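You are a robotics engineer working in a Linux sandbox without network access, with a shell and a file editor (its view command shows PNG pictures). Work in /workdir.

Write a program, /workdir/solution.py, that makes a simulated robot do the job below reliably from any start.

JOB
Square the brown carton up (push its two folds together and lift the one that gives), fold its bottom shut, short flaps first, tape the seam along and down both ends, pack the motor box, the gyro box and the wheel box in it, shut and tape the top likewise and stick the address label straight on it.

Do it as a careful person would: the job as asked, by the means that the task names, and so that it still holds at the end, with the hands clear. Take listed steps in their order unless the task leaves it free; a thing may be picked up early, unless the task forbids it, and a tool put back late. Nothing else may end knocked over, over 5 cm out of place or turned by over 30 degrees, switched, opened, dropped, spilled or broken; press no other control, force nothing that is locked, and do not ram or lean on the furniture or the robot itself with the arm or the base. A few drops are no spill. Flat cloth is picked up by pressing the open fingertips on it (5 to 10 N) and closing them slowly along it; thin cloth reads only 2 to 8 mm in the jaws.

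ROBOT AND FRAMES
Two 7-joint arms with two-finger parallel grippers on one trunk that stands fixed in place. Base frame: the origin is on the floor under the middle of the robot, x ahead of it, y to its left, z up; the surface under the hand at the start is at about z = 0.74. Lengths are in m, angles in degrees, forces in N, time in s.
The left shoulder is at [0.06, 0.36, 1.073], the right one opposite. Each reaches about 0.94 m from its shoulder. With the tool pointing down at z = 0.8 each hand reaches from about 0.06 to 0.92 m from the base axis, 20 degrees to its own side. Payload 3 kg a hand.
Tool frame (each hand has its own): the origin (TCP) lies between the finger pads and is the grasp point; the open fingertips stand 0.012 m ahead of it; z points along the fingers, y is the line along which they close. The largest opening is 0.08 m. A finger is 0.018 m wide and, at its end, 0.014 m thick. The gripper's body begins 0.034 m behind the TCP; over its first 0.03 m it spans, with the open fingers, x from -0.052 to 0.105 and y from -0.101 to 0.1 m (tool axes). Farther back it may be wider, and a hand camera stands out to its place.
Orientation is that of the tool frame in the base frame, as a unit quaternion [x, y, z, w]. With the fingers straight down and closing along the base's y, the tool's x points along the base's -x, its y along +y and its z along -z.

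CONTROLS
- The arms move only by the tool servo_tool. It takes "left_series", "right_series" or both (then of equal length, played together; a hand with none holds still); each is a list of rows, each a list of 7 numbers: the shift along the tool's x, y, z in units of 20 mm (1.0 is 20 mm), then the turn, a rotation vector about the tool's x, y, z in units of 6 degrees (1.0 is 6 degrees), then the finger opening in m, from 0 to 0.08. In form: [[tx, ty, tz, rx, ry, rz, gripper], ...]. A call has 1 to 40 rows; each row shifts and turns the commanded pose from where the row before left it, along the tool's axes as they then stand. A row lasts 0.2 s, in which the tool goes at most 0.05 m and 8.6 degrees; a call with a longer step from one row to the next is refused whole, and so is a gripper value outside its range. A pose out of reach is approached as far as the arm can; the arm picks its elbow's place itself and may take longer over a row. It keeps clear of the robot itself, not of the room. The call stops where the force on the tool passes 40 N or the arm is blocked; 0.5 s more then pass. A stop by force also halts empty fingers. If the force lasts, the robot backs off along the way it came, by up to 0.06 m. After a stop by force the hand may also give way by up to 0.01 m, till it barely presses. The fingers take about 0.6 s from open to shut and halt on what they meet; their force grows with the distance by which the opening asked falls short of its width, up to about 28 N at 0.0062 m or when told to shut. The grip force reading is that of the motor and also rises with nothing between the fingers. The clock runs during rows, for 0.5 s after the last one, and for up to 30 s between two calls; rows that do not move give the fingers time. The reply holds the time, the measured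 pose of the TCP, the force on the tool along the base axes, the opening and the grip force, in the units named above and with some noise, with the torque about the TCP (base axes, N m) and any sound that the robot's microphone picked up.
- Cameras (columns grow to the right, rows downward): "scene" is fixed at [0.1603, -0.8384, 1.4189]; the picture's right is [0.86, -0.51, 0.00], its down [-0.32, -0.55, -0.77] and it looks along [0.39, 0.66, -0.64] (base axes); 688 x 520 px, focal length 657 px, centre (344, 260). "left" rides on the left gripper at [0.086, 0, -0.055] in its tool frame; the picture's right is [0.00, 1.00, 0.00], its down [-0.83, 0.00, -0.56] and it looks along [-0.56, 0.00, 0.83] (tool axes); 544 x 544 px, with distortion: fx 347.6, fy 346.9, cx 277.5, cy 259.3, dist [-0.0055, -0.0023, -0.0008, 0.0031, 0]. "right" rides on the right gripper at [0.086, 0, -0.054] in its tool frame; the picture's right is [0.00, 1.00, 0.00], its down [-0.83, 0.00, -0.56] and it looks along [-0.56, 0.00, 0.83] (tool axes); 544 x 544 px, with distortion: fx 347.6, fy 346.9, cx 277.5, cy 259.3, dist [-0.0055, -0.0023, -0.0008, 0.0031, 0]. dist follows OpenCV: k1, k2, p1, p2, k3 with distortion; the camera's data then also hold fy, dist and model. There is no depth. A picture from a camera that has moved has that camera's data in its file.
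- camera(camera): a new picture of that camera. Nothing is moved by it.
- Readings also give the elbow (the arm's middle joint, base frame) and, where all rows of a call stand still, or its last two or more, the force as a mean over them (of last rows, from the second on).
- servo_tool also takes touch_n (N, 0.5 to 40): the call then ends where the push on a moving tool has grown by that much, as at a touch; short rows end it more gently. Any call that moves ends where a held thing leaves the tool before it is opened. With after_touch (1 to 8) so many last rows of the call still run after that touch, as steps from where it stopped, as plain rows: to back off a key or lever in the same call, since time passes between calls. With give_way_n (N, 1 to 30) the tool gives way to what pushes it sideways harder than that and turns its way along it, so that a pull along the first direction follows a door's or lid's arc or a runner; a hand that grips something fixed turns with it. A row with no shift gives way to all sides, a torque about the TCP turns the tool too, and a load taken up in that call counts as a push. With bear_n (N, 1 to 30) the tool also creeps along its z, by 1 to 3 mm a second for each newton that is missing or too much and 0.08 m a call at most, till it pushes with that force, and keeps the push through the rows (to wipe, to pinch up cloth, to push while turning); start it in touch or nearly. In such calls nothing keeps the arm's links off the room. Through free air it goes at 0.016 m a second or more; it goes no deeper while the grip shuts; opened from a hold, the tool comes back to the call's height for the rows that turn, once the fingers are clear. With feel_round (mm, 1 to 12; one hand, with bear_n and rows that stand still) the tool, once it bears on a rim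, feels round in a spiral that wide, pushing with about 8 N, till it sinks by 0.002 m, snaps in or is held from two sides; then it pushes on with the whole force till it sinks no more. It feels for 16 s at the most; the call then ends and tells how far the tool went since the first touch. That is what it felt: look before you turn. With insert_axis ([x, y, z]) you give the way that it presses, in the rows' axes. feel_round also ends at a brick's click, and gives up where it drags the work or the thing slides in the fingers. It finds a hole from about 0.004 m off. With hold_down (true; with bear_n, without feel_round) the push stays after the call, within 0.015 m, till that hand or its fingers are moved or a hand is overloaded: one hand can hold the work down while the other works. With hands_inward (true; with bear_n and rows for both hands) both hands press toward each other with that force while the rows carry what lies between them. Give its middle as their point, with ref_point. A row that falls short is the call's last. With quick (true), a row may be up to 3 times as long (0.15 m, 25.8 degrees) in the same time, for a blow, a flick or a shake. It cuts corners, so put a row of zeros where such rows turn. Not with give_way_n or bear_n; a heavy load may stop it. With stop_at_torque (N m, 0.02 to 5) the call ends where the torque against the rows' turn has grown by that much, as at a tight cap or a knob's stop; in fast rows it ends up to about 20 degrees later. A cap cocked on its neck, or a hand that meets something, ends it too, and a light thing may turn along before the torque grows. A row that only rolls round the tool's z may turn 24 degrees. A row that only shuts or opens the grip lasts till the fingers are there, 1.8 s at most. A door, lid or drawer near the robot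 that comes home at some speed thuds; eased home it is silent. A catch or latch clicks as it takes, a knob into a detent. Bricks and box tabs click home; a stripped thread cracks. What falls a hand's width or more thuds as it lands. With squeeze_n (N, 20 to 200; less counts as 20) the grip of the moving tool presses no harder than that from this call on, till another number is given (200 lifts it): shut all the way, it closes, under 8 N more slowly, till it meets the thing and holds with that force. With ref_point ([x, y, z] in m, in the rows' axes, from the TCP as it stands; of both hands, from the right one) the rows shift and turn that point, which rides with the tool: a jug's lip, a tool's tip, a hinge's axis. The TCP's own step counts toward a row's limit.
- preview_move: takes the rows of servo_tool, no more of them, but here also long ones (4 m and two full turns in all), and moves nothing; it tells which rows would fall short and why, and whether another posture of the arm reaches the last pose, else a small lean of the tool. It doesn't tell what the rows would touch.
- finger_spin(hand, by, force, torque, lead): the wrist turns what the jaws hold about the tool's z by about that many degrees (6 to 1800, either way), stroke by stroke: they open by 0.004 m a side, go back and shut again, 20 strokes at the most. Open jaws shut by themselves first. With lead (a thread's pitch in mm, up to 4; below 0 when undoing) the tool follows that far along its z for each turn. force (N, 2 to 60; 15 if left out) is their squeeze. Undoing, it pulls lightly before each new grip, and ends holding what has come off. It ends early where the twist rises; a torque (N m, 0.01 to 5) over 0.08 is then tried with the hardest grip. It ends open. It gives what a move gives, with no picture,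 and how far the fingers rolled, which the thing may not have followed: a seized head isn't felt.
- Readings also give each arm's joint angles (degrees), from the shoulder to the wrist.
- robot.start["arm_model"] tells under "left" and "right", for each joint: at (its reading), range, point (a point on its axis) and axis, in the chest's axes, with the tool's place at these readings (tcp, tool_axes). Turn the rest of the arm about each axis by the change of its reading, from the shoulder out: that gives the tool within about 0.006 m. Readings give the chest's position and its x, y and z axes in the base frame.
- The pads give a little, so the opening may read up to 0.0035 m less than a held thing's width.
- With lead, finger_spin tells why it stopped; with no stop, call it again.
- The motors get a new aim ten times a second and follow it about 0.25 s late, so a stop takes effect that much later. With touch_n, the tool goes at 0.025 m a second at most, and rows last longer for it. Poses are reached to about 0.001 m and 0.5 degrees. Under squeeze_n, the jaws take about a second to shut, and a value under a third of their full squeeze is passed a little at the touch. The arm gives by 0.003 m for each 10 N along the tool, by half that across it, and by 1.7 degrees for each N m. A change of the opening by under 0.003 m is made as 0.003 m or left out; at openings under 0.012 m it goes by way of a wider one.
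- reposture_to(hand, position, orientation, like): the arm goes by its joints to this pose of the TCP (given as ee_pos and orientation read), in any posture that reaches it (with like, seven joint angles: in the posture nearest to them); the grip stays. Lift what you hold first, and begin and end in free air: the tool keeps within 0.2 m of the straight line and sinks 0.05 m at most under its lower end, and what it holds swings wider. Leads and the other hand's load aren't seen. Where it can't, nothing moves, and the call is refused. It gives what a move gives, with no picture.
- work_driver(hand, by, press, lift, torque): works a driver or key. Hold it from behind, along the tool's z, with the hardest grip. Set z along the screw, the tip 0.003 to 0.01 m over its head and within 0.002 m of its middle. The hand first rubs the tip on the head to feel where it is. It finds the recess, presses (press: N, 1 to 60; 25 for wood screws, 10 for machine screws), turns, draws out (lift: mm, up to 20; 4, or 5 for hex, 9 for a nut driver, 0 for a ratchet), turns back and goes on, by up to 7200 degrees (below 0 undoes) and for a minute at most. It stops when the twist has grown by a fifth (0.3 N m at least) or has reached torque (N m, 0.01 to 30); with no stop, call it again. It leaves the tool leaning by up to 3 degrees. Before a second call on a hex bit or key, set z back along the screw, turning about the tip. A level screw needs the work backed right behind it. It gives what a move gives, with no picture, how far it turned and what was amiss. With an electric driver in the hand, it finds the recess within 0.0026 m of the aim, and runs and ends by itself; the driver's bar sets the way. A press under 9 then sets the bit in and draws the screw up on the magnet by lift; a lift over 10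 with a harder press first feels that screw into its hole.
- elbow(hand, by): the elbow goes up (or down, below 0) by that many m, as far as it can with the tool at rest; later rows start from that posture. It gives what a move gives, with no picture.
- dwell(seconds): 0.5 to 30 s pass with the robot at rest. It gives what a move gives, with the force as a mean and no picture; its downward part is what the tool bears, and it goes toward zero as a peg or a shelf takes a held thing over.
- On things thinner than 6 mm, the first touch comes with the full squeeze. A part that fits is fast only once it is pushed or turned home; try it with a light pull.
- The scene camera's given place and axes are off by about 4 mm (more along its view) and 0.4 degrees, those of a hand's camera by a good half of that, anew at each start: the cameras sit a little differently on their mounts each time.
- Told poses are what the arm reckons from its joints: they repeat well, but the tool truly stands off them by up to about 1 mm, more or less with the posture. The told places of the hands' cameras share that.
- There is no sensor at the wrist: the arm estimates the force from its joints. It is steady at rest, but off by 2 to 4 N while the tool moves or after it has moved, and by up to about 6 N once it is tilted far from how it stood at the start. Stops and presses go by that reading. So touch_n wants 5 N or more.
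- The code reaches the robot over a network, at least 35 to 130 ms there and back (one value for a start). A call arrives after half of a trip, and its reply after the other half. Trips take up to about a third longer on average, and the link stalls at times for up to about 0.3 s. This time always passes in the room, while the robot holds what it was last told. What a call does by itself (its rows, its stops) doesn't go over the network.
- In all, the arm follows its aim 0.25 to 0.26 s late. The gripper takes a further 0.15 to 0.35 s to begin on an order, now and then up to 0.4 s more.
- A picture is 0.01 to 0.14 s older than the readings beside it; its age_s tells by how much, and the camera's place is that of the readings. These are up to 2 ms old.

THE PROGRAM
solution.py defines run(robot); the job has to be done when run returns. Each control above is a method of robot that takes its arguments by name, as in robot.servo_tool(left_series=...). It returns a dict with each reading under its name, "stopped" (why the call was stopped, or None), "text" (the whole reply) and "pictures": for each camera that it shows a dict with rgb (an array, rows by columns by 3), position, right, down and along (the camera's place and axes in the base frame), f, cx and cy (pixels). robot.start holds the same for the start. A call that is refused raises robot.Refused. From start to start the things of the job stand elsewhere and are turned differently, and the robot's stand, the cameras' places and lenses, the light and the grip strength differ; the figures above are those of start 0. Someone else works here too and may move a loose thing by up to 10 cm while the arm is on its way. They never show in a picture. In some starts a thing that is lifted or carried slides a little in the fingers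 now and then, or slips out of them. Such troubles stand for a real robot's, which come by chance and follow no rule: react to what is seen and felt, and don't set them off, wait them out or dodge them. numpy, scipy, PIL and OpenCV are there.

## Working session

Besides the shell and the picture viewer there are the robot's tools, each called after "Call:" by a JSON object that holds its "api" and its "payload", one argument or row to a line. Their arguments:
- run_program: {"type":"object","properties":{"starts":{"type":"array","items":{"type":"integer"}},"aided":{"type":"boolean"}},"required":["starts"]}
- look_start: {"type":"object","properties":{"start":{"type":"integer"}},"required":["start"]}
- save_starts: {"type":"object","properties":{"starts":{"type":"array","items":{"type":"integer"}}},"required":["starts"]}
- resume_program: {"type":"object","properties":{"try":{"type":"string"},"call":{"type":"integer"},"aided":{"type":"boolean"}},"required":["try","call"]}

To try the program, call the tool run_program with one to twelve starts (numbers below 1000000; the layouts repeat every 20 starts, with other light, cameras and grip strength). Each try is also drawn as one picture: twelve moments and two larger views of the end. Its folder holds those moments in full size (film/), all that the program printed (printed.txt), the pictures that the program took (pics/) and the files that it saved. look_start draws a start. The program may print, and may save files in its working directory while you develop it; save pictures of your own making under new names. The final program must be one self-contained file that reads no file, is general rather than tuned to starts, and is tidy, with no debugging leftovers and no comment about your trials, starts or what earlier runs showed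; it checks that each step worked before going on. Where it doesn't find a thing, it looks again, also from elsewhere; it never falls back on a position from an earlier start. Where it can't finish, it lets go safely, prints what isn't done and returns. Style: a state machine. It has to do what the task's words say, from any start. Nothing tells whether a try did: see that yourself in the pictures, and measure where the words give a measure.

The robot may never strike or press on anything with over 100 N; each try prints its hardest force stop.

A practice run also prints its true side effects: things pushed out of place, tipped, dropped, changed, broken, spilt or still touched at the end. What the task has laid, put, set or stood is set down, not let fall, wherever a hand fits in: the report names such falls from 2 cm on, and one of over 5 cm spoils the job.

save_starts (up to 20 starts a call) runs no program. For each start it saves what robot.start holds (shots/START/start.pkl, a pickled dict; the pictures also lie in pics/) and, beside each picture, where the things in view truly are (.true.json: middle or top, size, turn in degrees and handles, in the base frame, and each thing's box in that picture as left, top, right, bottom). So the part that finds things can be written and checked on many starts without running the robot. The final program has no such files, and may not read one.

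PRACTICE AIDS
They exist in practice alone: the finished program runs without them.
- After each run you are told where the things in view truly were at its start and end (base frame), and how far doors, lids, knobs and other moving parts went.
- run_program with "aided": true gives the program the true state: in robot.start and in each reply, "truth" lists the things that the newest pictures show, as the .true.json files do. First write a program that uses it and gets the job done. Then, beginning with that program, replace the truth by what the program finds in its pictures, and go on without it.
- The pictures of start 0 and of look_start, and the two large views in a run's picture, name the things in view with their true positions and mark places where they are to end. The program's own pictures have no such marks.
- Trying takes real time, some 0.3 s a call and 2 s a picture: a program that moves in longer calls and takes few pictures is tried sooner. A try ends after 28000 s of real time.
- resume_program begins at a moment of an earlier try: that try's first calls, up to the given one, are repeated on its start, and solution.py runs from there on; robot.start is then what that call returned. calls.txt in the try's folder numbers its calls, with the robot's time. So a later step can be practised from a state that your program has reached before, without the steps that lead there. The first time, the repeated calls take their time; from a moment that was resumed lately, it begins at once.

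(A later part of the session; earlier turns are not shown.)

Call:
{"api": "run_program", "payload": {
  "starts": [340,341,342,343,344,345,346,347,348,349]
}}

```text
start 340: the program ran to its end; ended at 1073 s after 523 calls; force stops 1, the hardest at 40 N; side effects: none; picture: runs/152_start340/film.png
truly, at the start (base frame, m): brown carton middle [0.479, -0.247, 0.742], turned -110.0 degrees; motor box middle [0.318, -0.075, 0.758], turned 129.0 degrees; brown carton inside top [0.443, -0.234, 0.811], turned -110.0 degrees; gyro box middle [0.344, 0.023, 0.753], turned 149.0 degrees; wheel box middle [0.497, -0.043, 0.755], turned 80.0 degrees; address label middle [0.575, -0.051, 0.815], turned -88.0 degrees; brown carton back bottom flap middle [0.358, -0.347, 0.75], turned to 0.0 degrees (shut 90.0, open 0.0); brown carton back wall middle [0.433, -0.374, 0.75], turned to 178.0 degrees (shut 90.0, open 0.0); brown carton right bottom flap middle [0.352, -0.374, 0.744], turned to -0.0 degrees (shut 90.0, open 0.0); brown carton front bottom flap middle [0.405, -0.22, 0.742], turned to 0.0 degrees (shut 90.0, open 0.0); brown carton left bottom flap middle [0.418, -0.195, 0.748], turned to 0.0 degrees (shut 90.0, open 0.0); brown carton left wall middle [0.488, -0.221, 0.748], turned to 2.0 degrees (shut 90.0, open 0.0); brown carton back top flap middle [0.507, -0.401, 0.75], turned to 0.0 degrees (shut 90.0, open 0.0); brown carton front top flap middle [0.553, -0.274, 0.742], turned to 0.0 degrees (shut 90.0, open 0.0); brown carton left top flap middle [0.559, -0.247, 0.748], turned to 0.0 degrees (shut 90.0, open 0.0); label feeder middle [0.613, -0.049, 0.777], turned -88.0 degrees
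truly, at the end (base frame, m): brown carton middle [0.452, -0.207, 0.786], turned 30.0 degrees; address label middle [0.468, -0.238, 0.833], turned -60.0 degrees; brown carton left top flap middle [0.433, -0.297, 0.827], turned to 89.8 degrees (shut 90.0, open 0.0); red tape gun middle [0.55, -0.535, 0.769], turned -3.0 degrees; brown carton back top flap middle [0.506, -0.296, 0.831], turned to 89.9 degrees (shut 90.0, open 0.0); brown carton left wall middle [0.404, -0.315, 0.786], turned to 88.6 degrees (shut 90.0, open 0.0); brown carton back wall middle [0.524, -0.326, 0.786], turned to 91.4 degrees (shut 90.0, open 0.0); new propeller middle [0.449, -0.71, 0.765], turned 0.0 degrees; brown carton front top flap middle [0.469, -0.237, 0.831], turned to 90.2 degrees (shut 90.0, open 0.0); brown carton right top flap middle [0.542, -0.236, 0.827], turned to 89.8 degrees (shut 90.0, open 0.0); thick washer middle [0.354, -0.802, 0.751], turned 90.0 degrees; brown carton right wall middle [0.572, -0.218, 0.786], turned to 88.6 degrees (shut 90.0, open 0.0)
truly, parts that move: brown carton back bottom flap turns from 90 (shut) to 0 (open) degrees: 0 at the start, -1.6 to 90.4 on the way, 90 at the end; brown carton back wall turns from 90 (shut) to 0 (open) degrees: 178 at the start, 45.6 to 178 on the way, 91.4 at the end; brown carton right bottom flap turns from 90 (shut) to 0 (open) degrees: -0 at the start, -0 to 151.9 on the way, 89.7 at the end; brown carton front bottom flap turns from 90 (shut) to 0 (open) degrees: 0 at the start, 0 to 90.5 on the way, 90 at the end; brown carton left bottom flap turns from 90 (shut) to 0 (open) degrees: 0 at the start, 0 to 157.4 on the way, 89.7 at the end; brown carton left wall turns from 90 (shut) to 0 (open) degrees: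 2 at the start, 2 to 134.4 on the way, 88.6 at the end; brown carton back top flap turns from 90 (shut) to 0 (open) degrees: 0 at the start, -85.3 to 90.4 on the way, 89.9 at the end; brown carton front top flap turns from 90 (shut) to 0 (open) degrees: 0 at the start, -85 to 90.4 on the way, 90.2 at the end
make_room: the motor box was not found
pack: a thing has slipped out of the fingers
The job is done.

start 341: the program ran to its end; ended at 1025 s after 479 calls; force stops 1, the hardest at 40 N; side effects: none; picture: runs/152_start341/film.png
truly, at the start (base frame, m): brown carton middle [0.47, -0.267, 0.742], turned -1.0 degrees; motor box middle [0.328, -0.058, 0.758], turned 0.0 degrees; brown carton inside top [0.469, -0.306, 0.811], turned -1.0 degrees; gyro box middle [0.294, 0.057, 0.753], turned -123.0 degrees; wheel box middle [0.472, -0.012, 0.755], turned -122.0 degrees; address label middle [0.593, -0.069, 0.815], turned -91.0 degrees; brown carton left bottom flap middle [0.441, -0.342, 0.748], turned to 0.0 degrees (shut 90.0, open 0.0); brown carton front bottom flap middle [0.468, -0.346, 0.742], turned to 0.0 degrees (shut 90.0, open 0.0); label feeder middle [0.631, -0.069, 0.777], turned -91.0 degrees; red tape gun middle [0.541, -0.554, 0.769], turned 10.0 degrees; brown carton left wall middle [0.442, -0.267, 0.748], turned to 2.0 degrees (shut 90.0, open 0.0); brown carton back bottom flap middle [0.603, -0.349, 0.75], turned to 0.0 degrees (shut 90.0, open 0.0); brown carton back wall middle [0.605, -0.27, 0.75], turned to 178.0 degrees (shut 90.0, open 0.0); brown carton left top flap middle [0.443, -0.192, 0.748], turned to 0.0 degrees (shut 90.0, open 0.0); brown carton front top flap middle [0.471, -0.188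, 0.742], turned to 0.0 degrees (shut 90.0, open 0.0); brown carton back top flap middle [0.606, -0.19, 0.75], turned to 0.0 degrees (shut 90.0, open 0.0)
truly, at the end (base frame, m): brown carton middle [0.455, -0.204, 0.786], turned 29.0 degrees; address label middle [0.47, -0.239, 0.833], turned -60.0 degrees; red tape gun middle [0.528, -0.553, 0.769], turned 10.0 degrees; brown carton left top flap middle [0.436, -0.294, 0.827], turned to 89.8 degrees (shut 90.0, open 0.0); brown carton back top flap middle [0.509, -0.293, 0.831], turned to 89.8 degrees (shut 90.0, open 0.0); brown carton left wall middle [0.406, -0.312, 0.786], turned to 88.5 degrees (shut 90.0, open 0.0); brown carton back wall middle [0.526, -0.323, 0.786], turned to 91.5 degrees (shut 90.0, open 0.0); new propeller middle [0.449, -0.71, 0.765], turned 0.0 degrees; brown carton front top flap middle [0.472, -0.234, 0.831], turned to 90.2 degrees (shut 90.0, open 0.0); brown carton right top flap middle [0.545, -0.234, 0.827], turned to 89.8 degrees (shut 90.0, open 0.0); yellow video lead middle [0.63, 0.375, 0.743]; thick washer middle [0.354, -0.802, 0.751], turned 90.0 degrees; brown carton right wall middle [0.575, -0.216, 0.786], turned to 88.5 degrees (shut 90.0, open 0.0)
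truly, parts that move: brown carton left bottom flap turns from 90 (shut) to 0 (open) degrees: 0 at the start, 0 to 156.2 on the way, 89.7 at the end; brown carton front bottom flap turns from 90 (shut) to 0 (open) degrees: 0 at the start, 0 to 90.4 on the way, 90 at the end; brown carton left wall turns from 90 (shut) to 0 (open) degrees: 2 at the start, 2 to 133.9 on the way, 88.5 at the end; brown carton back bottom flap turns from 90 (shut) to 0 (open) degrees: 0 at the start, -1.6 to 90.4 on the way, 90 at the end; brown carton back wall turns from 90 (shut) to 0 (open) degrees: 178 at the start, 46.1 to 178 on the way, 91.5 at the end; brown carton left top flap turns from 90 (shut) to 0 (open) degrees: 0 at the start, 0 to 99.8 on the way, 89.8 at the end; brown carton front top flap turns from 90 (shut) to 0 (open) degrees: 0 at the start, -85.1 to 90.4 on the way, 90.2 at the end; brown carton back top flap turns from 90 (shut) to 0 (open) degrees: 0 at the start, -83.7 to 90.4 on the way, 89.8 at the end
press_label: a move was stopped in row 11 (right hand): the force on the tool passed its limit at 40 N
The job is done.

start 342: the program ran to its end; ended at 938 s after 436 calls; force stops 0; side effects: none; picture: runs/152_start342/film.png
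truly, at the start (base frame, m): brown carton middle [0.539, -0.096, 0.742], turned -80.0 degrees; motor box middle [0.446, 0.088, 0.758], turned 33.0 degrees; brown carton inside top [0.501, -0.103, 0.811], turned -80.0 degrees; gyro box middle [0.455, 0.21, 0.753], turned 88.0 degrees; wheel box middle [0.644, 0.141, 0.755], turned 132.0 degrees; address label middle [0.699, 0.009, 0.815], turned -102.0 degrees; brown carton back top flap middle [0.641, -0.214, 0.75], turned to 0.0 degrees (shut 90.0, open 0.0); brown carton back wall middle [0.563, -0.229, 0.75], turned to 178.0 degrees (shut 90.0, open 0.0); brown carton right wall middle [0.569, -0.256, 0.744], turned to 2.0 degrees (shut 90.0, open 0.0); brown carton back bottom flap middle [0.486, -0.243, 0.75], turned to 0.0 degrees (shut 90.0, open 0.0); brown carton front top flap middle [0.617, -0.082, 0.742], turned to 0.0 degrees (shut 90.0, open 0.0); red tape gun middle [0.566, -0.394, 0.769], turned 18.0 degrees; brown carton right bottom flap middle [0.495, -0.269, 0.744], turned to -0.0 degrees (shut 90.0, open 0.0); brown carton left top flap middle [0.608, -0.055, 0.748], turned to 0.0 degrees (shut 90.0, open 0.0); brown carton left wall middle [0.534, -0.069, 0.748], turned to 2.0 degrees (shut 90.0, open 0.0); brown carton front bottom flap middle [0.461, -0.11, 0.742], turned to 0.0 degrees (shut 90.0, open 0.0)
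truly, at the end (base frame, m): brown carton middle [0.471, -0.074, 0.786], turned 16.0 degrees; address label middle [0.479, -0.111, 0.833], turned -73.0 degrees; new propeller middle [0.549, -0.56, 0.765], turned 0.0 degrees; thick washer middle [0.454, -0.652, 0.751], turned 90.0 degrees; red tape gun middle [0.569, -0.39, 0.769], turned 18.0 degrees; knurled nut middle [0.454, -0.704, 0.753], turned 90.0 degrees; spinner cone middle [0.454, -0.764, 0.771], turned 90.0 degrees; brown carton front top flap middle [0.481, -0.107, 0.831], turned to 90.2 degrees (shut 90.0, open 0.0); brown carton back top flap middle [0.503, -0.173, 0.831], turned to 89.9 degrees (shut 90.0, open 0.0); brown carton back wall middle [0.513, -0.206, 0.786], turned to 91.3 degrees (shut 90.0, open 0.0); brown carton left top flap middle [0.432, -0.157, 0.827], turned to 89.9 degrees (shut 90.0, open 0.0)
truly, parts that move: brown carton back top flap turns from 90 (shut) to 0 (open) degrees: 0 at the start, -84.4 to 90.4 on the way, 89.9 at the end; brown carton back wall turns from 90 (shut) to 0 (open) degrees: 178 at the start, 46.4 to 178 on the way, 91.3 at the end; brown carton right wall turns from 90 (shut) to 0 (open) degrees: 2 at the start, 2 to 133.6 on the way, 88.7 at the end; brown carton back bottom flap turns from 90 (shut) to 0 (open) degrees: 0 at the start, -1.6 to 90.4 on the way, 90 at the end; brown carton front top flap turns from 90 (shut) to 0 (open) degrees: 0 at the start, -84.2 to 90.4 on the way, 90.2 at the end; brown carton right bottom flap turns from 90 (shut) to 0 (open) degrees: -0 at the start, -0 to 154 on the way, 89.7 at the end; brown carton left top flap turns from 90 (shut) to 0 (open) degrees: 0 at the start, 0 to 103.8 on the way, 89.9 at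 the end; brown carton left wall turns from 90 (shut) to 0 (open) degrees: 2 at the start, 2 to 133.6 on the way, 88.7 at the end
The job is done.

start 343: the program ran to its end; ended at 1044 s after 476 calls; force stops 0; side effects: none; picture: runs/152_start343/film.png
truly, at the start (base frame, m): motor box middle [0.349, -0.014, 0.758], turned 5.0 degrees; brown carton inside top [0.376, -0.184, 0.811], turned -111.0 degrees; gyro box middle [0.351, 0.104, 0.753], turned -38.0 degrees; wheel box middle [0.46, 0.068, 0.755], turned 69.0 degrees; address label middle [0.558, -0.007, 0.815], turned -116.0 degrees; label feeder middle [0.592, -0.024, 0.777], turned -116.0 degrees; brown carton back top flap middle [0.438, -0.352, 0.75], turned to 0.0 degrees (shut 90.0, open 0.0); carton leaflet middle [0.802, -0.236, 0.873], turned -85.0 degrees; red tape gun middle [0.437, -0.499, 0.769], turned -7.0 degrees; brown carton right top flap middle [0.425, -0.376, 0.744], turned to -0.0 degrees (shut 90.0, open 0.0); brown carton front top flap middle [0.486, -0.225, 0.742], turned to 0.0 degrees (shut 90.0, open 0.0); brown carton left top flap middle [0.492, -0.198, 0.748], turned to 0.0 degrees (shut 90.0, open 0.0); brown carton back wall middle [0.364, -0.324, 0.75], turned to 178.0 degrees (shut 90.0, open 0.0); yellow video plug middle [0.747, 0.402, 0.746], turned -90.0 degrees; brown carton right wall middle [0.354, -0.35, 0.744], turned to 2.0 degrees (shut 90.0, open 0.0); brown carton left wall middle [0.422, -0.172, 0.748], turned to 2.0 degrees (shut 90.0, open 0.0)
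truly, at the end (base frame, m): brown carton middle [0.435, -0.129, 0.786], turned 29.0 degrees; address label middle [0.45, -0.164, 0.833], turned -60.0 degrees; red tape gun middle [0.431, -0.499, 0.769], turned -7.0 degrees; new propeller middle [0.449, -0.66, 0.765], turned 0.0 degrees; brown carton back top flap middle [0.488, -0.219, 0.831], turned to 89.9 degrees (shut 90.0, open 0.0); brown carton left top flap middle [0.415, -0.219, 0.827], turned to 89.9 degrees (shut 90.0, open 0.0); brown carton back wall middle [0.505, -0.249, 0.786], turned to 91.6 degrees (shut 90.0, open 0.0); thick washer middle [0.354, -0.752, 0.751], turned 90.0 degrees; brown carton left wall middle [0.385, -0.236, 0.786], turned to 88.4 degrees (shut 90.0, open 0.0); yellow video lead middle [0.63, 0.425, 0.743]; label feeder middle [0.592, -0.024, 0.777], turned -116.0 degrees; brown carton front top flap middle [0.451, -0.159, 0.831], turned to 90.2 degrees (shut 90.0, open 0.0); knurled nut middle [0.354, -0.804, 0.753], turned 90.0 degrees; brown carton right top flap middle [0.525, -0.159, 0.827], turned to 89.9 degrees (shut 90.0, open 0.0)
truly, parts that move: brown carton back top flap turns from 90 (shut) to 0 (open) degrees: 0 at the start, -84.7 to 90.4 on the way, 89.9 at the end; brown carton right top flap turns from 90 (shut) to 0 (open) degrees: -0 at the start, -0 to 101.8 on the way, 89.9 at the end; brown carton front top flap turns from 90 (shut) to 0 (open) degrees: 0 at the start, -82.8 to 90.4 on the way, 90.2 at the end; brown carton left top flap turns from 90 (shut) to 0 (open) degrees: 0 at the start, 0 to 99.7 on the way, 89.9 at the end; brown carton back wall turns from 90 (shut) to 0 (open) degrees: 178 at the start, 46 to 178 on the way, 91.6 at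 the end; brown carton right wall turns from 90 (shut) to 0 (open) degrees: 2 at the start, 2 to 134 on the way, 88.4 at the end; brown carton left wall turns from 90 (shut) to 0 (open) degrees: 2 at the start, 2 to 134 on the way, 88.4 at the end; brown carton back bottom flap turns from 90 (shut) to 0 (open) degrees: 0 at the start, -1.6 to 90.4 on the way, 90 at the end
The job is done.

start 344: the program ran to its end; ended at 961 s after 479 calls; force stops 0; side effects: none; picture: runs/152_start344/film.png
truly, at the start (base frame, m): brown carton middle [0.567, -0.225, 0.742], turned 3.0 degrees; motor box middle [0.533, 0.113, 0.758], turned 100.0 degrees; brown carton inside top [0.569, -0.263, 0.811], turned 3.0 degrees; gyro box middle [0.774, 0.15, 0.753], turned 80.0 degrees; wheel box middle [0.549, -0.043, 0.755], turned -82.0 degrees; address label middle [0.743, 0.023, 0.815], turned -113.0 degrees; brown carton left bottom flap middle [0.543, -0.301, 0.748], turned to 0.0 degrees (shut 90.0, open 0.0); brown carton front bottom flap middle [0.571, -0.304, 0.742], turned to 0.0 degrees (shut 90.0, open 0.0); brown carton left wall middle [0.539, -0.226, 0.748], turned to 2.0 degrees (shut 90.0, open 0.0); red tape gun middle [0.668, -0.449, 0.769], turned 16.0 degrees; brown carton back bottom flap middle [0.706, -0.297, 0.75], turned to 0.0 degrees (shut 90.0, open 0.0); brown carton left top flap middle [0.535, -0.151, 0.748], turned to 0.0 degrees (shut 90.0, open 0.0); brown carton front top flap middle [0.563, -0.146, 0.742], turned to 0.0 degrees (shut 90.0, open 0.0); brown carton back wall middle [0.702, -0.218, 0.75], turned to 178.0 degrees (shut 90.0, open 0.0); new propeller middle [0.599, -0.61, 0.765], turned 0.0 degrees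; label feeder middle [0.778, 0.008, 0.777], turned -113.0 degrees
truly, at the end (base frame, m): brown carton middle [0.53, -0.103, 0.786], turned 12.0 degrees; motor box middle [0.513, -0.182, 0.765], turned 12.0 degrees; brown carton inside top [0.545, -0.17, 0.748], turned 12.0 degrees; gyro box middle [0.867, 0.14, 0.753], turned 80.0 degrees; wheel box middle [0.627, 0.051, 0.755], turned -67.0 degrees; address label middle [0.743, 0.023, 0.815], turned -113.0 degrees; new propeller middle [0.599, -0.61, 0.765], turned 0.0 degrees; brown carton back top flap middle [0.57, -0.262, 0.854], turned to -47.7 degrees (shut 90.0, open 0.0); thick washer middle [0.504, -0.702, 0.751], turned 90.0 degrees; brown carton front top flap middle [0.525, -0.078, 0.854], turned to -48.1 degrees (shut 90.0, open 0.0); knurled nut middle [0.504, -0.754, 0.753], turned 90.0 degrees; red tape gun middle [0.67, -0.448, 0.769], turned 16.0 degrees; brown carton back wall middle [0.565, -0.237, 0.786], turned to 92.8 degrees (shut 90.0, open 0.0); spinner cone middle [0.504, -0.814, 0.771], turned 90.0 degrees; brown carton left wall middle [0.453, -0.19, 0.786], turned to 87.2 degrees (shut 90.0, open 0.0)
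truly, parts that move: brown carton left bottom flap turns from 90 (shut) to 0 (open) degrees: 0 at the start, 0 to 154.5 on the way, 89.9 at the end; brown carton front bottom flap turns from 90 (shut) to 0 (open) degrees: 0 at the start, 0 to 90.4 on the way, 90.3 at the end; brown carton left wall turns from 90 (shut) to 0 (open) degrees: 2 at the start, 2 to 133.8 on the way, 87.2 at the end; brown carton back bottom flap turns from 90 (shut) to 0 (open) degrees: 0 at the start, -1.6 to 90.4 on the way, 90 at the end; brown carton left top flap turns from 90 (shut) to 0 (open) degrees: 0 at the start, 0 to 0 on the way, -0 at the end; brown carton front top flap turns from 90 (shut) to 0 (open) degrees: 0 at the start, -84.4 to 0.7 on the way, -48.1 at the end; brown carton back wall turns from 90 (shut) to 0 (open) degrees: 178 at the start, 46.2 to 178 on the way, 92.8 at the end; brown carton back top flap turns from 90 (shut) to 0 (open) degrees: 0 at the start, -83.8 to 2.4 on the way, -47.7 at the end
put_gun_back: a thing has slipped out of the fingers
put_gun_back: the tape gun was not found
pack: the gyro box was not found
pack: the left hand fell short
pack: the left hand fell short
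pack: the left hand fell short
pack: the left hand fell short
Not done: pack the gyro box, pack the wheel box, fold the top shut, tape the top, stick the label on.

start 345: the program ran to its end; ended at 974 s after 444 calls; force stops 0; side effects: none; picture: runs/152_start345/film.png
truly, at the start (base frame, m): brown carton middle [0.524, -0.073, 0.742], turned -90.0 degrees; motor box middle [0.421, 0.07, 0.758], turned 76.0 degrees; brown carton inside top [0.485, -0.073, 0.811], turned -90.0 degrees; gyro box middle [0.385, 0.201, 0.753], turned 51.0 degrees; wheel box middle [0.554, 0.21, 0.755], turned -135.0 degrees; address label middle [0.647, 0.13, 0.815], turned -90.0 degrees; brown carton back top flap middle [0.603, -0.207, 0.75], turned to 0.0 degrees (shut 90.0, open 0.0); red tape gun middle [0.553, -0.426, 0.769], turned 2.0 degrees; brown carton back wall middle [0.524, -0.207, 0.75], turned to 178.0 degrees (shut 90.0, open 0.0); brown carton back bottom flap middle [0.445, -0.207, 0.75], turned to 0.0 degrees (shut 90.0, open 0.0); brown carton front top flap middle [0.603, -0.073, 0.742], turned to 0.0 degrees (shut 90.0, open 0.0); label feeder middle [0.685, 0.13, 0.777], turned -90.0 degrees; brown carton left top flap middle [0.599, -0.045, 0.748], turned to 0.0 degrees (shut 90.0, open 0.0); carton leaflet middle [0.918, -0.16, 0.873], turned -90.0 degrees; brown carton left wall middle [0.524, -0.045, 0.748], turned to 2.0 degrees (shut 90.0, open 0.0); new propeller middle [0.549, -0.56, 0.765], turned 0.0 degrees
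truly, at the end (base frame, m): brown carton middle [0.498, -0.082, 0.786], turned 17.0 degrees; address label middle [0.517, -0.115, 0.833], turned -73.0 degrees; new propeller middle [0.549, -0.56, 0.765], turned 0.0 degrees; red tape gun middle [0.541, -0.423, 0.769], turned 2.0 degrees; thick washer middle [0.454, -0.652, 0.751], turned 90.0 degrees; knurled nut middle [0.454, -0.704, 0.753], turned 90.0 degrees; spinner cone middle [0.454, -0.764, 0.771], turned 90.0 degrees; label feeder middle [0.685, 0.13, 0.777], turned -90.0 degrees; brown carton back top flap middle [0.531, -0.181, 0.831], turned to 89.9 degrees (shut 90.0, open 0.0); brown carton left top flap middle [0.46, -0.165, 0.827], turned to 89.9 degrees (shut 90.0, open 0.0); brown carton back wall middle [0.541, -0.214, 0.786], turned to 91.6 degrees (shut 90.0, open 0.0); brown carton front top flap middle [0.508, -0.115, 0.831], turned to 90.2 degrees (shut 90.0, open 0.0)
truly, parts that move: brown carton back top flap turns from 90 (shut) to 0 (open) degrees: 0 at the start, -84.5 to 90.4 on the way, 89.9 at the end; brown carton back wall turns from 90 (shut) to 0 (open) degrees: 178 at the start, 46.4 to 178 on the way, 91.6 at the end; brown carton back bottom flap turns from 90 (shut) to 0 (open) degrees: 0 at the start, -1.5 to 90.4 on the way, 90 at the end; brown carton front top flap turns from 90 (shut) to 0 (open) degrees: 0 at the start, -84.2 to 90.4 on the way, 90.2 at the end; brown carton left top flap turns from 90 (shut) to 0 (open) degrees: 0 at the start, 0 to 100.3 on the way, 89.9 at the end; brown carton left wall turns from 90 (shut) to 0 (open) degrees: 2 at the start, 2 to 133.6 on the way, 88.4 at the end; brown carton left bottom flap turns from 90 (shut) to 0 (open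) degrees: 0 at the start, 0 to 155.4 on the way, 89.7 at the end; brown carton front bottom flap turns from 90 (shut) to 0 (open) degrees: 0 at the start, 0 to 90.4 on the way, 90 at the end
The job is done.

start 346: the program ran to its end; ended at 1113 s after 517 calls; force stops 0; side effects: none; picture: runs/152_start346/film.png
truly, at the start (base frame, m): brown carton middle [0.498, -0.112, 0.742], turned -95.0 degrees; motor box middle [0.377, 0.095, 0.758], turned -157.0 degrees; brown carton inside top [0.46, -0.108, 0.811], turned -95.0 degrees; gyro box middle [0.496, 0.084, 0.753], turned 31.0 degrees; wheel box middle [0.512, 0.195, 0.755], turned -133.0 degrees; address label middle [0.63, 0.109, 0.815], turned -59.0 degrees; label feeder middle [0.663, 0.128, 0.777], turned -59.0 degrees; brown carton back top flap middle [0.564, -0.253, 0.75], turned to 0.0 degrees (shut 90.0, open 0.0); brown carton right top flap middle [0.558, -0.281, 0.744], turned to -0.0 degrees (shut 90.0, open 0.0); brown carton back wall middle [0.486, -0.246, 0.75], turned to 178.0 degrees (shut 90.0, open 0.0); brown carton right wall middle [0.483, -0.274, 0.744], turned to 2.0 degrees (shut 90.0, open 0.0); red tape gun middle [0.589, -0.449, 0.769], turned -9.0 degrees; brown carton back bottom flap middle [0.407, -0.239, 0.75], turned to 0.0 degrees (shut 90.0, open 0.0); brown carton right bottom flap middle [0.408, -0.266, 0.744], turned to -0.0 degrees (shut 90.0, open 0.0); brown carton left wall middle [0.501, -0.084, 0.748], turned to 2.0 degrees (shut 90.0, open 0.0); brown carton front top flap middle [0.577, -0.119, 0.742], turned to 0.0 degrees (shut 90.0, open 0.0)
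truly, at the end (base frame, m): brown carton middle [0.497, -0.101, 0.786], turned 17.0 degrees; address label middle [0.513, -0.135, 0.833], turned -72.0 degrees; new propeller middle [0.499, -0.56, 0.765], turned 0.0 degrees; thick washer middle [0.404, -0.652, 0.751], turned 90.0 degrees; red tape gun middle [0.587, -0.453, 0.769], turned -9.0 degrees; knurled nut middle [0.404, -0.704, 0.753], turned 90.0 degrees; label feeder middle [0.664, 0.128, 0.777], turned -59.0 degrees; spinner cone middle [0.404, -0.764, 0.771], turned 90.0 degrees; brown carton back top flap middle [0.53, -0.2, 0.831], turned to 89.8 degrees (shut 90.0, open 0.0); brown carton left top flap middle [0.458, -0.185, 0.827], turned to 89.9 degrees (shut 90.0, open 0.0); brown carton back wall middle [0.54, -0.233, 0.786], turned to 91.5 degrees (shut 90.0, open 0.0); brown carton left wall middle [0.426, -0.196, 0.786], turned to 88.5 degrees (shut 90.0, open 0.0)
truly, parts that move: brown carton back top flap turns from 90 (shut) to 0 (open) degrees: 0 at the start, -83 to 90.4 on the way, 89.8 at the end; brown carton right top flap turns from 90 (shut) to 0 (open) degrees: -0 at the start, -0 to 101.7 on the way, 89.9 at the end; brown carton back wall turns from 90 (shut) to 0 (open) degrees: 178 at the start, 45.9 to 178 on the way, 91.5 at the end; brown carton right wall turns from 90 (shut) to 0 (open) degrees: 2 at the start, 2 to 134.1 on the way, 88.5 at the end; brown carton back bottom flap turns from 90 (shut) to 0 (open) degrees: 0 at the start, -1.6 to 90.4 on the way, 90 at the end; brown carton right bottom flap turns from 90 (shut) to 0 (open) degrees: -0 at the start, -0 to 152.7 on the way, 89.7 at the end; brown carton left wall turns from 90 (shut) to 0 (open) degrees: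 2 at the start, 2 to 134.1 on the way, 88.5 at the end; brown carton front top flap turns from 90 (shut) to 0 (open) degrees: 0 at the start, -83 to 90.4 on the way, 90.3 at the end
pack: a thing has slipped out of the fingers
The job is done.

start 347: the program ran to its end; ended at 1246 s after 587 calls; force stops 2, the hardest at 40 N; side effects: none; picture: runs/152_start347/film.png
truly, at the start (base frame, m): brown carton middle [0.477, -0.15, 0.742], turned -34.0 degrees; motor box middle [0.399, 0.09, 0.758], turned -112.0 degrees; brown carton inside top [0.456, -0.182, 0.811], turned -34.0 degrees; gyro box middle [0.395, 0.19, 0.753], turned -49.0 degrees; wheel box middle [0.516, 0.189, 0.755], turned 9.0 degrees; address label middle [0.607, 0.17, 0.815], turned -90.0 degrees; brown carton back bottom flap middle [0.546, -0.29, 0.75], turned to 0.0 degrees (shut 90.0, open 0.0); brown carton right bottom flap middle [0.571, -0.302, 0.744], turned to -0.0 degrees (shut 90.0, open 0.0); brown carton front bottom flap middle [0.434, -0.216, 0.742], turned to 0.0 degrees (shut 90.0, open 0.0); brown carton back wall middle [0.59, -0.224, 0.75], turned to 178.0 degrees (shut 90.0, open 0.0); brown carton left bottom flap middle [0.413, -0.197, 0.748], turned to 0.0 degrees (shut 90.0, open 0.0); red tape gun middle [0.508, -0.439, 0.769], turned 9.0 degrees; brown carton left wall middle [0.454, -0.134, 0.748], turned to 2.0 degrees (shut 90.0, open 0.0); label feeder middle [0.645, 0.17, 0.777], turned -90.0 degrees; brown carton back top flap middle [0.633, -0.158, 0.75], turned to 0.0 degrees (shut 90.0, open 0.0); brown carton front top flap middle [0.521, -0.084, 0.742], turned to 0.0 degrees (shut 90.0, open 0.0)
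truly, at the end (base frame, m): brown carton middle [0.492, -0.082, 0.786], turned 20.0 degrees; address label middle [0.505, -0.116, 0.833], turned -69.0 degrees; new propeller middle [0.499, -0.56, 0.765], turned 0.0 degrees; red tape gun middle [0.508, -0.437, 0.769], turned 10.0 degrees; thick washer middle [0.404, -0.652, 0.751], turned 90.0 degrees; label feeder middle [0.645, 0.17, 0.777], turned -90.0 degrees; knurled nut middle [0.404, -0.704, 0.753], turned 90.0 degrees; spinner cone middle [0.404, -0.764, 0.771], turned 90.0 degrees; brown carton back top flap middle [0.53, -0.18, 0.831], turned to 89.9 degrees (shut 90.0, open 0.0); brown carton left top flap middle [0.458, -0.168, 0.827], turned to 89.9 degrees (shut 90.0, open 0.0); brown carton back wall middle [0.542, -0.212, 0.786], turned to 91.4 degrees (shut 90.0, open 0.0); brown carton front top flap middle [0.504, -0.115, 0.831], turned to 90.2 degrees (shut 90.0, open 0.0); brown carton left wall middle [0.426, -0.18, 0.786], turned to 88.6 degrees (shut 90.0, open 0.0)
truly, parts that move: brown carton back bottom flap turns from 90 (shut) to 0 (open) degrees: 0 at the start, -1.6 to 90.5 on the way, 90 at the end; brown carton right bottom flap turns from 90 (shut) to 0 (open) degrees: -0 at the start, -0 to 156.3 on the way, 89.7 at the end; brown carton front bottom flap turns from 90 (shut) to 0 (open) degrees: 0 at the start, 0 to 90.6 on the way, 90 at the end; brown carton back wall turns from 90 (shut) to 0 (open) degrees: 178 at the start, 45.6 to 178 on the way, 91.4 at the end; brown carton left bottom flap turns from 90 (shut) to 0 (open) degrees: 0 at the start, 0 to 155.8 on the way, 89.7 at the end; brown carton left wall turns from 90 (shut) to 0 (open) degrees: 2 at the start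, 2 to 134.4 on the way, 88.6 at the end; brown carton back top flap turns from 90 (shut) to 0 (open) degrees: 0 at the start, -83 to 90.4 on the way, 89.9 at the end; brown carton front top flap turns from 90 (shut) to 0 (open) degrees: 0 at the start, -84.1 to 90.4 on the way, 90.2 at the end
put_gun_back: a thing has slipped out of the fingers
put_gun_back: the tape gun was not found
find_gun: a thing has slipped out of the fingers
find_gun: a thing has slipped out of the fingers
The job is done.

start 348: the program ran to its end; ended at 985 s after 447 calls; force stops 0; side effects: none; picture: runs/152_start348/film.png
truly, at the start (base frame, m): brown carton middle [0.568, -0.171, 0.742], turned -94.0 degrees; motor box middle [0.57, -0.021, 0.758], turned -176.0 degrees; brown carton inside top [0.529, -0.168, 0.811], turned -94.0 degrees; gyro box middle [0.449, 0.087, 0.753], turned -58.0 degrees; wheel box middle [0.548, 0.074, 0.755], turned 148.0 degrees; address label middle [0.68, 0.056, 0.815], turned -82.0 degrees; brown carton back wall middle [0.557, -0.305, 0.75], turned to 178.0 degrees (shut 90.0, open 0.0); brown carton back top flap middle [0.636, -0.311, 0.75], turned to 0.0 degrees (shut 90.0, open 0.0); brown carton back bottom flap middle [0.479, -0.299, 0.75], turned to 0.0 degrees (shut 90.0, open 0.0); red tape gun middle [0.587, -0.509, 0.769], turned 13.0 degrees; brown carton front top flap middle [0.647, -0.177, 0.742], turned to 0.0 degrees (shut 90.0, open 0.0); brown carton left wall middle [0.57, -0.143, 0.748], turned to 2.0 degrees (shut 90.0, open 0.0); brown carton front bottom flap middle [0.489, -0.165, 0.742], turned to 0.0 degrees (shut 90.0, open 0.0); brown carton left top flap middle [0.645, -0.149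, 0.748], turned to 0.0 degrees (shut 90.0, open 0.0); brown carton left bottom flap middle [0.495, -0.137, 0.748], turned to 0.0 degrees (shut 90.0, open 0.0); label feeder middle [0.717, 0.061, 0.777], turned -82.0 degrees
truly, at the end (base frame, m): brown carton middle [0.526, -0.151, 0.786], turned 10.0 degrees; address label middle [0.538, -0.187, 0.833], turned -79.0 degrees; new propeller middle [0.549, -0.66, 0.765], turned 0.0 degrees; red tape gun middle [0.599, -0.501, 0.769], turned 14.0 degrees; brown carton back top flap middle [0.547, -0.253, 0.831], turned to 89.9 degrees (shut 90.0, open 0.0); brown carton left top flap middle [0.478, -0.23, 0.827], turned to 89.9 degrees (shut 90.0, open 0.0); brown carton back wall middle [0.554, -0.287, 0.786], turned to 91.5 degrees (shut 90.0, open 0.0); thick washer middle [0.454, -0.752, 0.751], turned 90.0 degrees; brown carton left wall middle [0.444, -0.237, 0.786], turned to 88.5 degrees (shut 90.0, open 0.0); brown carton front top flap middle [0.532, -0.185, 0.831], turned to 90.2 degrees (shut 90.0, open 0.0); brown carton right top flap middle [0.601, -0.209, 0.827], turned to 89.9 degrees (shut 90.0, open 0.0); knurled nut middle [0.454, -0.804, 0.753], turned 90.0 degrees; label feeder middle [0.717, 0.061, 0.777], turned -82.0 degrees
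truly, parts that move: brown carton back wall turns from 90 (shut) to 0 (open) degrees: 178 at the start, 46.9 to 178 on the way, 91.5 at the end; brown carton back top flap turns from 90 (shut) to 0 (open) degrees: 0 at the start, -84.3 to 90.4 on the way, 89.9 at the end; brown carton back bottom flap turns from 90 (shut) to 0 (open) degrees: 0 at the start, -1.5 to 90.4 on the way, 90 at the end; brown carton front top flap turns from 90 (shut) to 0 (open) degrees: 0 at the start, -84.1 to 90.4 on the way, 90.2 at the end; brown carton left wall turns from 90 (shut) to 0 (open) degrees: 2 at the start, 2 to 133.1 on the way, 88.5 at the end; brown carton front bottom flap turns from 90 (shut) to 0 (open) degrees: 0 at the start, 0 to 90.4 on the way, 90 at the end; brown carton left top flap turns from 90 (shut) to 0 (open) degrees: 0 at the start, 0 to 98.4 on the way, 89.9 at the end; brown carton left bottom flap turns from 90 (shut) to 0 (open) degrees: 0 at the start, 0 to 155.6 on the way, 89.7 at the end
The job is done.

start 349: the program ran to its end; ended at 954 s after 443 calls; force stops 0; side effects: none; picture: runs/152_start349/film.png
truly, at the start (base frame, m): brown carton middle [0.391, -0.061, 0.742], turned -82.0 degrees; motor box middle [0.33, 0.179, 0.758], turned -30.0 degrees; brown carton inside top [0.353, -0.067, 0.811], turned -82.0 degrees; gyro box middle [0.378, 0.26, 0.753], turned 171.0 degrees; wheel box middle [0.455, 0.127, 0.755], turned 27.0 degrees; address label middle [0.579, 0.188, 0.815], turned -115.0 degrees; red tape gun middle [0.54, -0.335, 0.769], turned 1.0 degrees; carton leaflet middle [0.809, -0.067, 0.873], turned -90.0 degrees; brown carton back top flap middle [0.487, -0.185, 0.75],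 turned to 0.0 degrees (shut 90.0, open 0.0); brown carton right top flap middle [0.487, -0.213, 0.744], turned to -0.0 degrees (shut 90.0, open 0.0); brown carton right wall middle [0.412, -0.223, 0.744], turned to 2.0 degrees (shut 90.0, open 0.0); brown carton back wall middle [0.409, -0.195, 0.75], turned to 178.0 degrees (shut 90.0, open 0.0); label feeder middle [0.613, 0.172, 0.777], turned -115.0 degrees; brown carton front top flap middle [0.469, -0.051, 0.742], turned to 0.0 degrees (shut 90.0, open 0.0); brown carton left top flap middle [0.462, -0.024, 0.748], turned to 0.0 degrees (shut 90.0, open 0.0); brown carton right bottom flap middle [0.338, -0.232, 0.744], turned to -0.0 degrees (shut 90.0, open 0.0)
truly, at the end (base frame, m): brown carton middle [0.449, 0.002, 0.786], turned 26.0 degrees; address label middle [0.468, -0.031, 0.833], turned -63.0 degrees; new propeller middle [0.449, -0.51, 0.765], turned 0.0 degrees; thick washer middle [0.354, -0.602, 0.751], turned 90.0 degrees; label feeder middle [0.613, 0.172, 0.777], turned -115.0 degrees; knurled nut middle [0.354, -0.654, 0.753], turned 90.0 degrees; brown carton front top flap middle [0.464, -0.029, 0.831], turned to 90.2 degrees (shut 90.0, open 0.0); spinner cone middle [0.354, -0.714, 0.771], turned 90.0 degrees; red tape gun middle [0.532, -0.332, 0.769], turned 2.0 degrees; brown carton right top flap middle [0.537, -0.032, 0.827], turned to 89.9 degrees (shut 90.0, open 0.0); brown carton right wall middle [0.568, -0.017, 0.786], turned to 88.6 degrees (shut 90.0, open 0.0); brown carton left top flap middle [0.425, -0.086, 0.827], turned to 89.9 degrees (shut 90.0, open 0.0); brown carton back top flap middle [0.498, -0.09, 0.831], turned to 89.9 degrees (shut 90.0, open 0.0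); broken propeller middle [0.671, -0.673, 0.745], turned -82.0 degrees
truly, parts that move: brown carton back top flap turns from 90 (shut) to 0 (open) degrees: 0 at the start, -85.1 to 90.4 on the way, 89.9 at the end; brown carton right top flap turns from 90 (shut) to 0 (open) degrees: -0 at the start, -0 to 101.9 on the way, 89.9 at the end; brown carton right wall turns from 90 (shut) to 0 (open) degrees: 2 at the start, 2 to 133.4 on the way, 88.6 at the end; brown carton back wall turns from 90 (shut) to 0 (open) degrees: 178 at the start, 46.6 to 178 on the way, 91.4 at the end; brown carton front top flap turns from 90 (shut) to 0 (open) degrees: 0 at the start, -84.5 to 90.4 on the way, 90.2 at the end; brown carton left top flap turns from 90 (shut) to 0 (open) degrees: 0 at the start, 0 to 100.8 on the way, 89.9 at the end; brown carton right bottom flap turns from 90 (shut) to 0 (open) degrees: -0 at the start, -0 to 152.4 on the way, 89.7 at the end; brown carton left wall turns from 90 (shut) to 0 (open) degrees: 2 at the start, 2 to 133.4 on the way, 88.6 at the end
The job is done.
```

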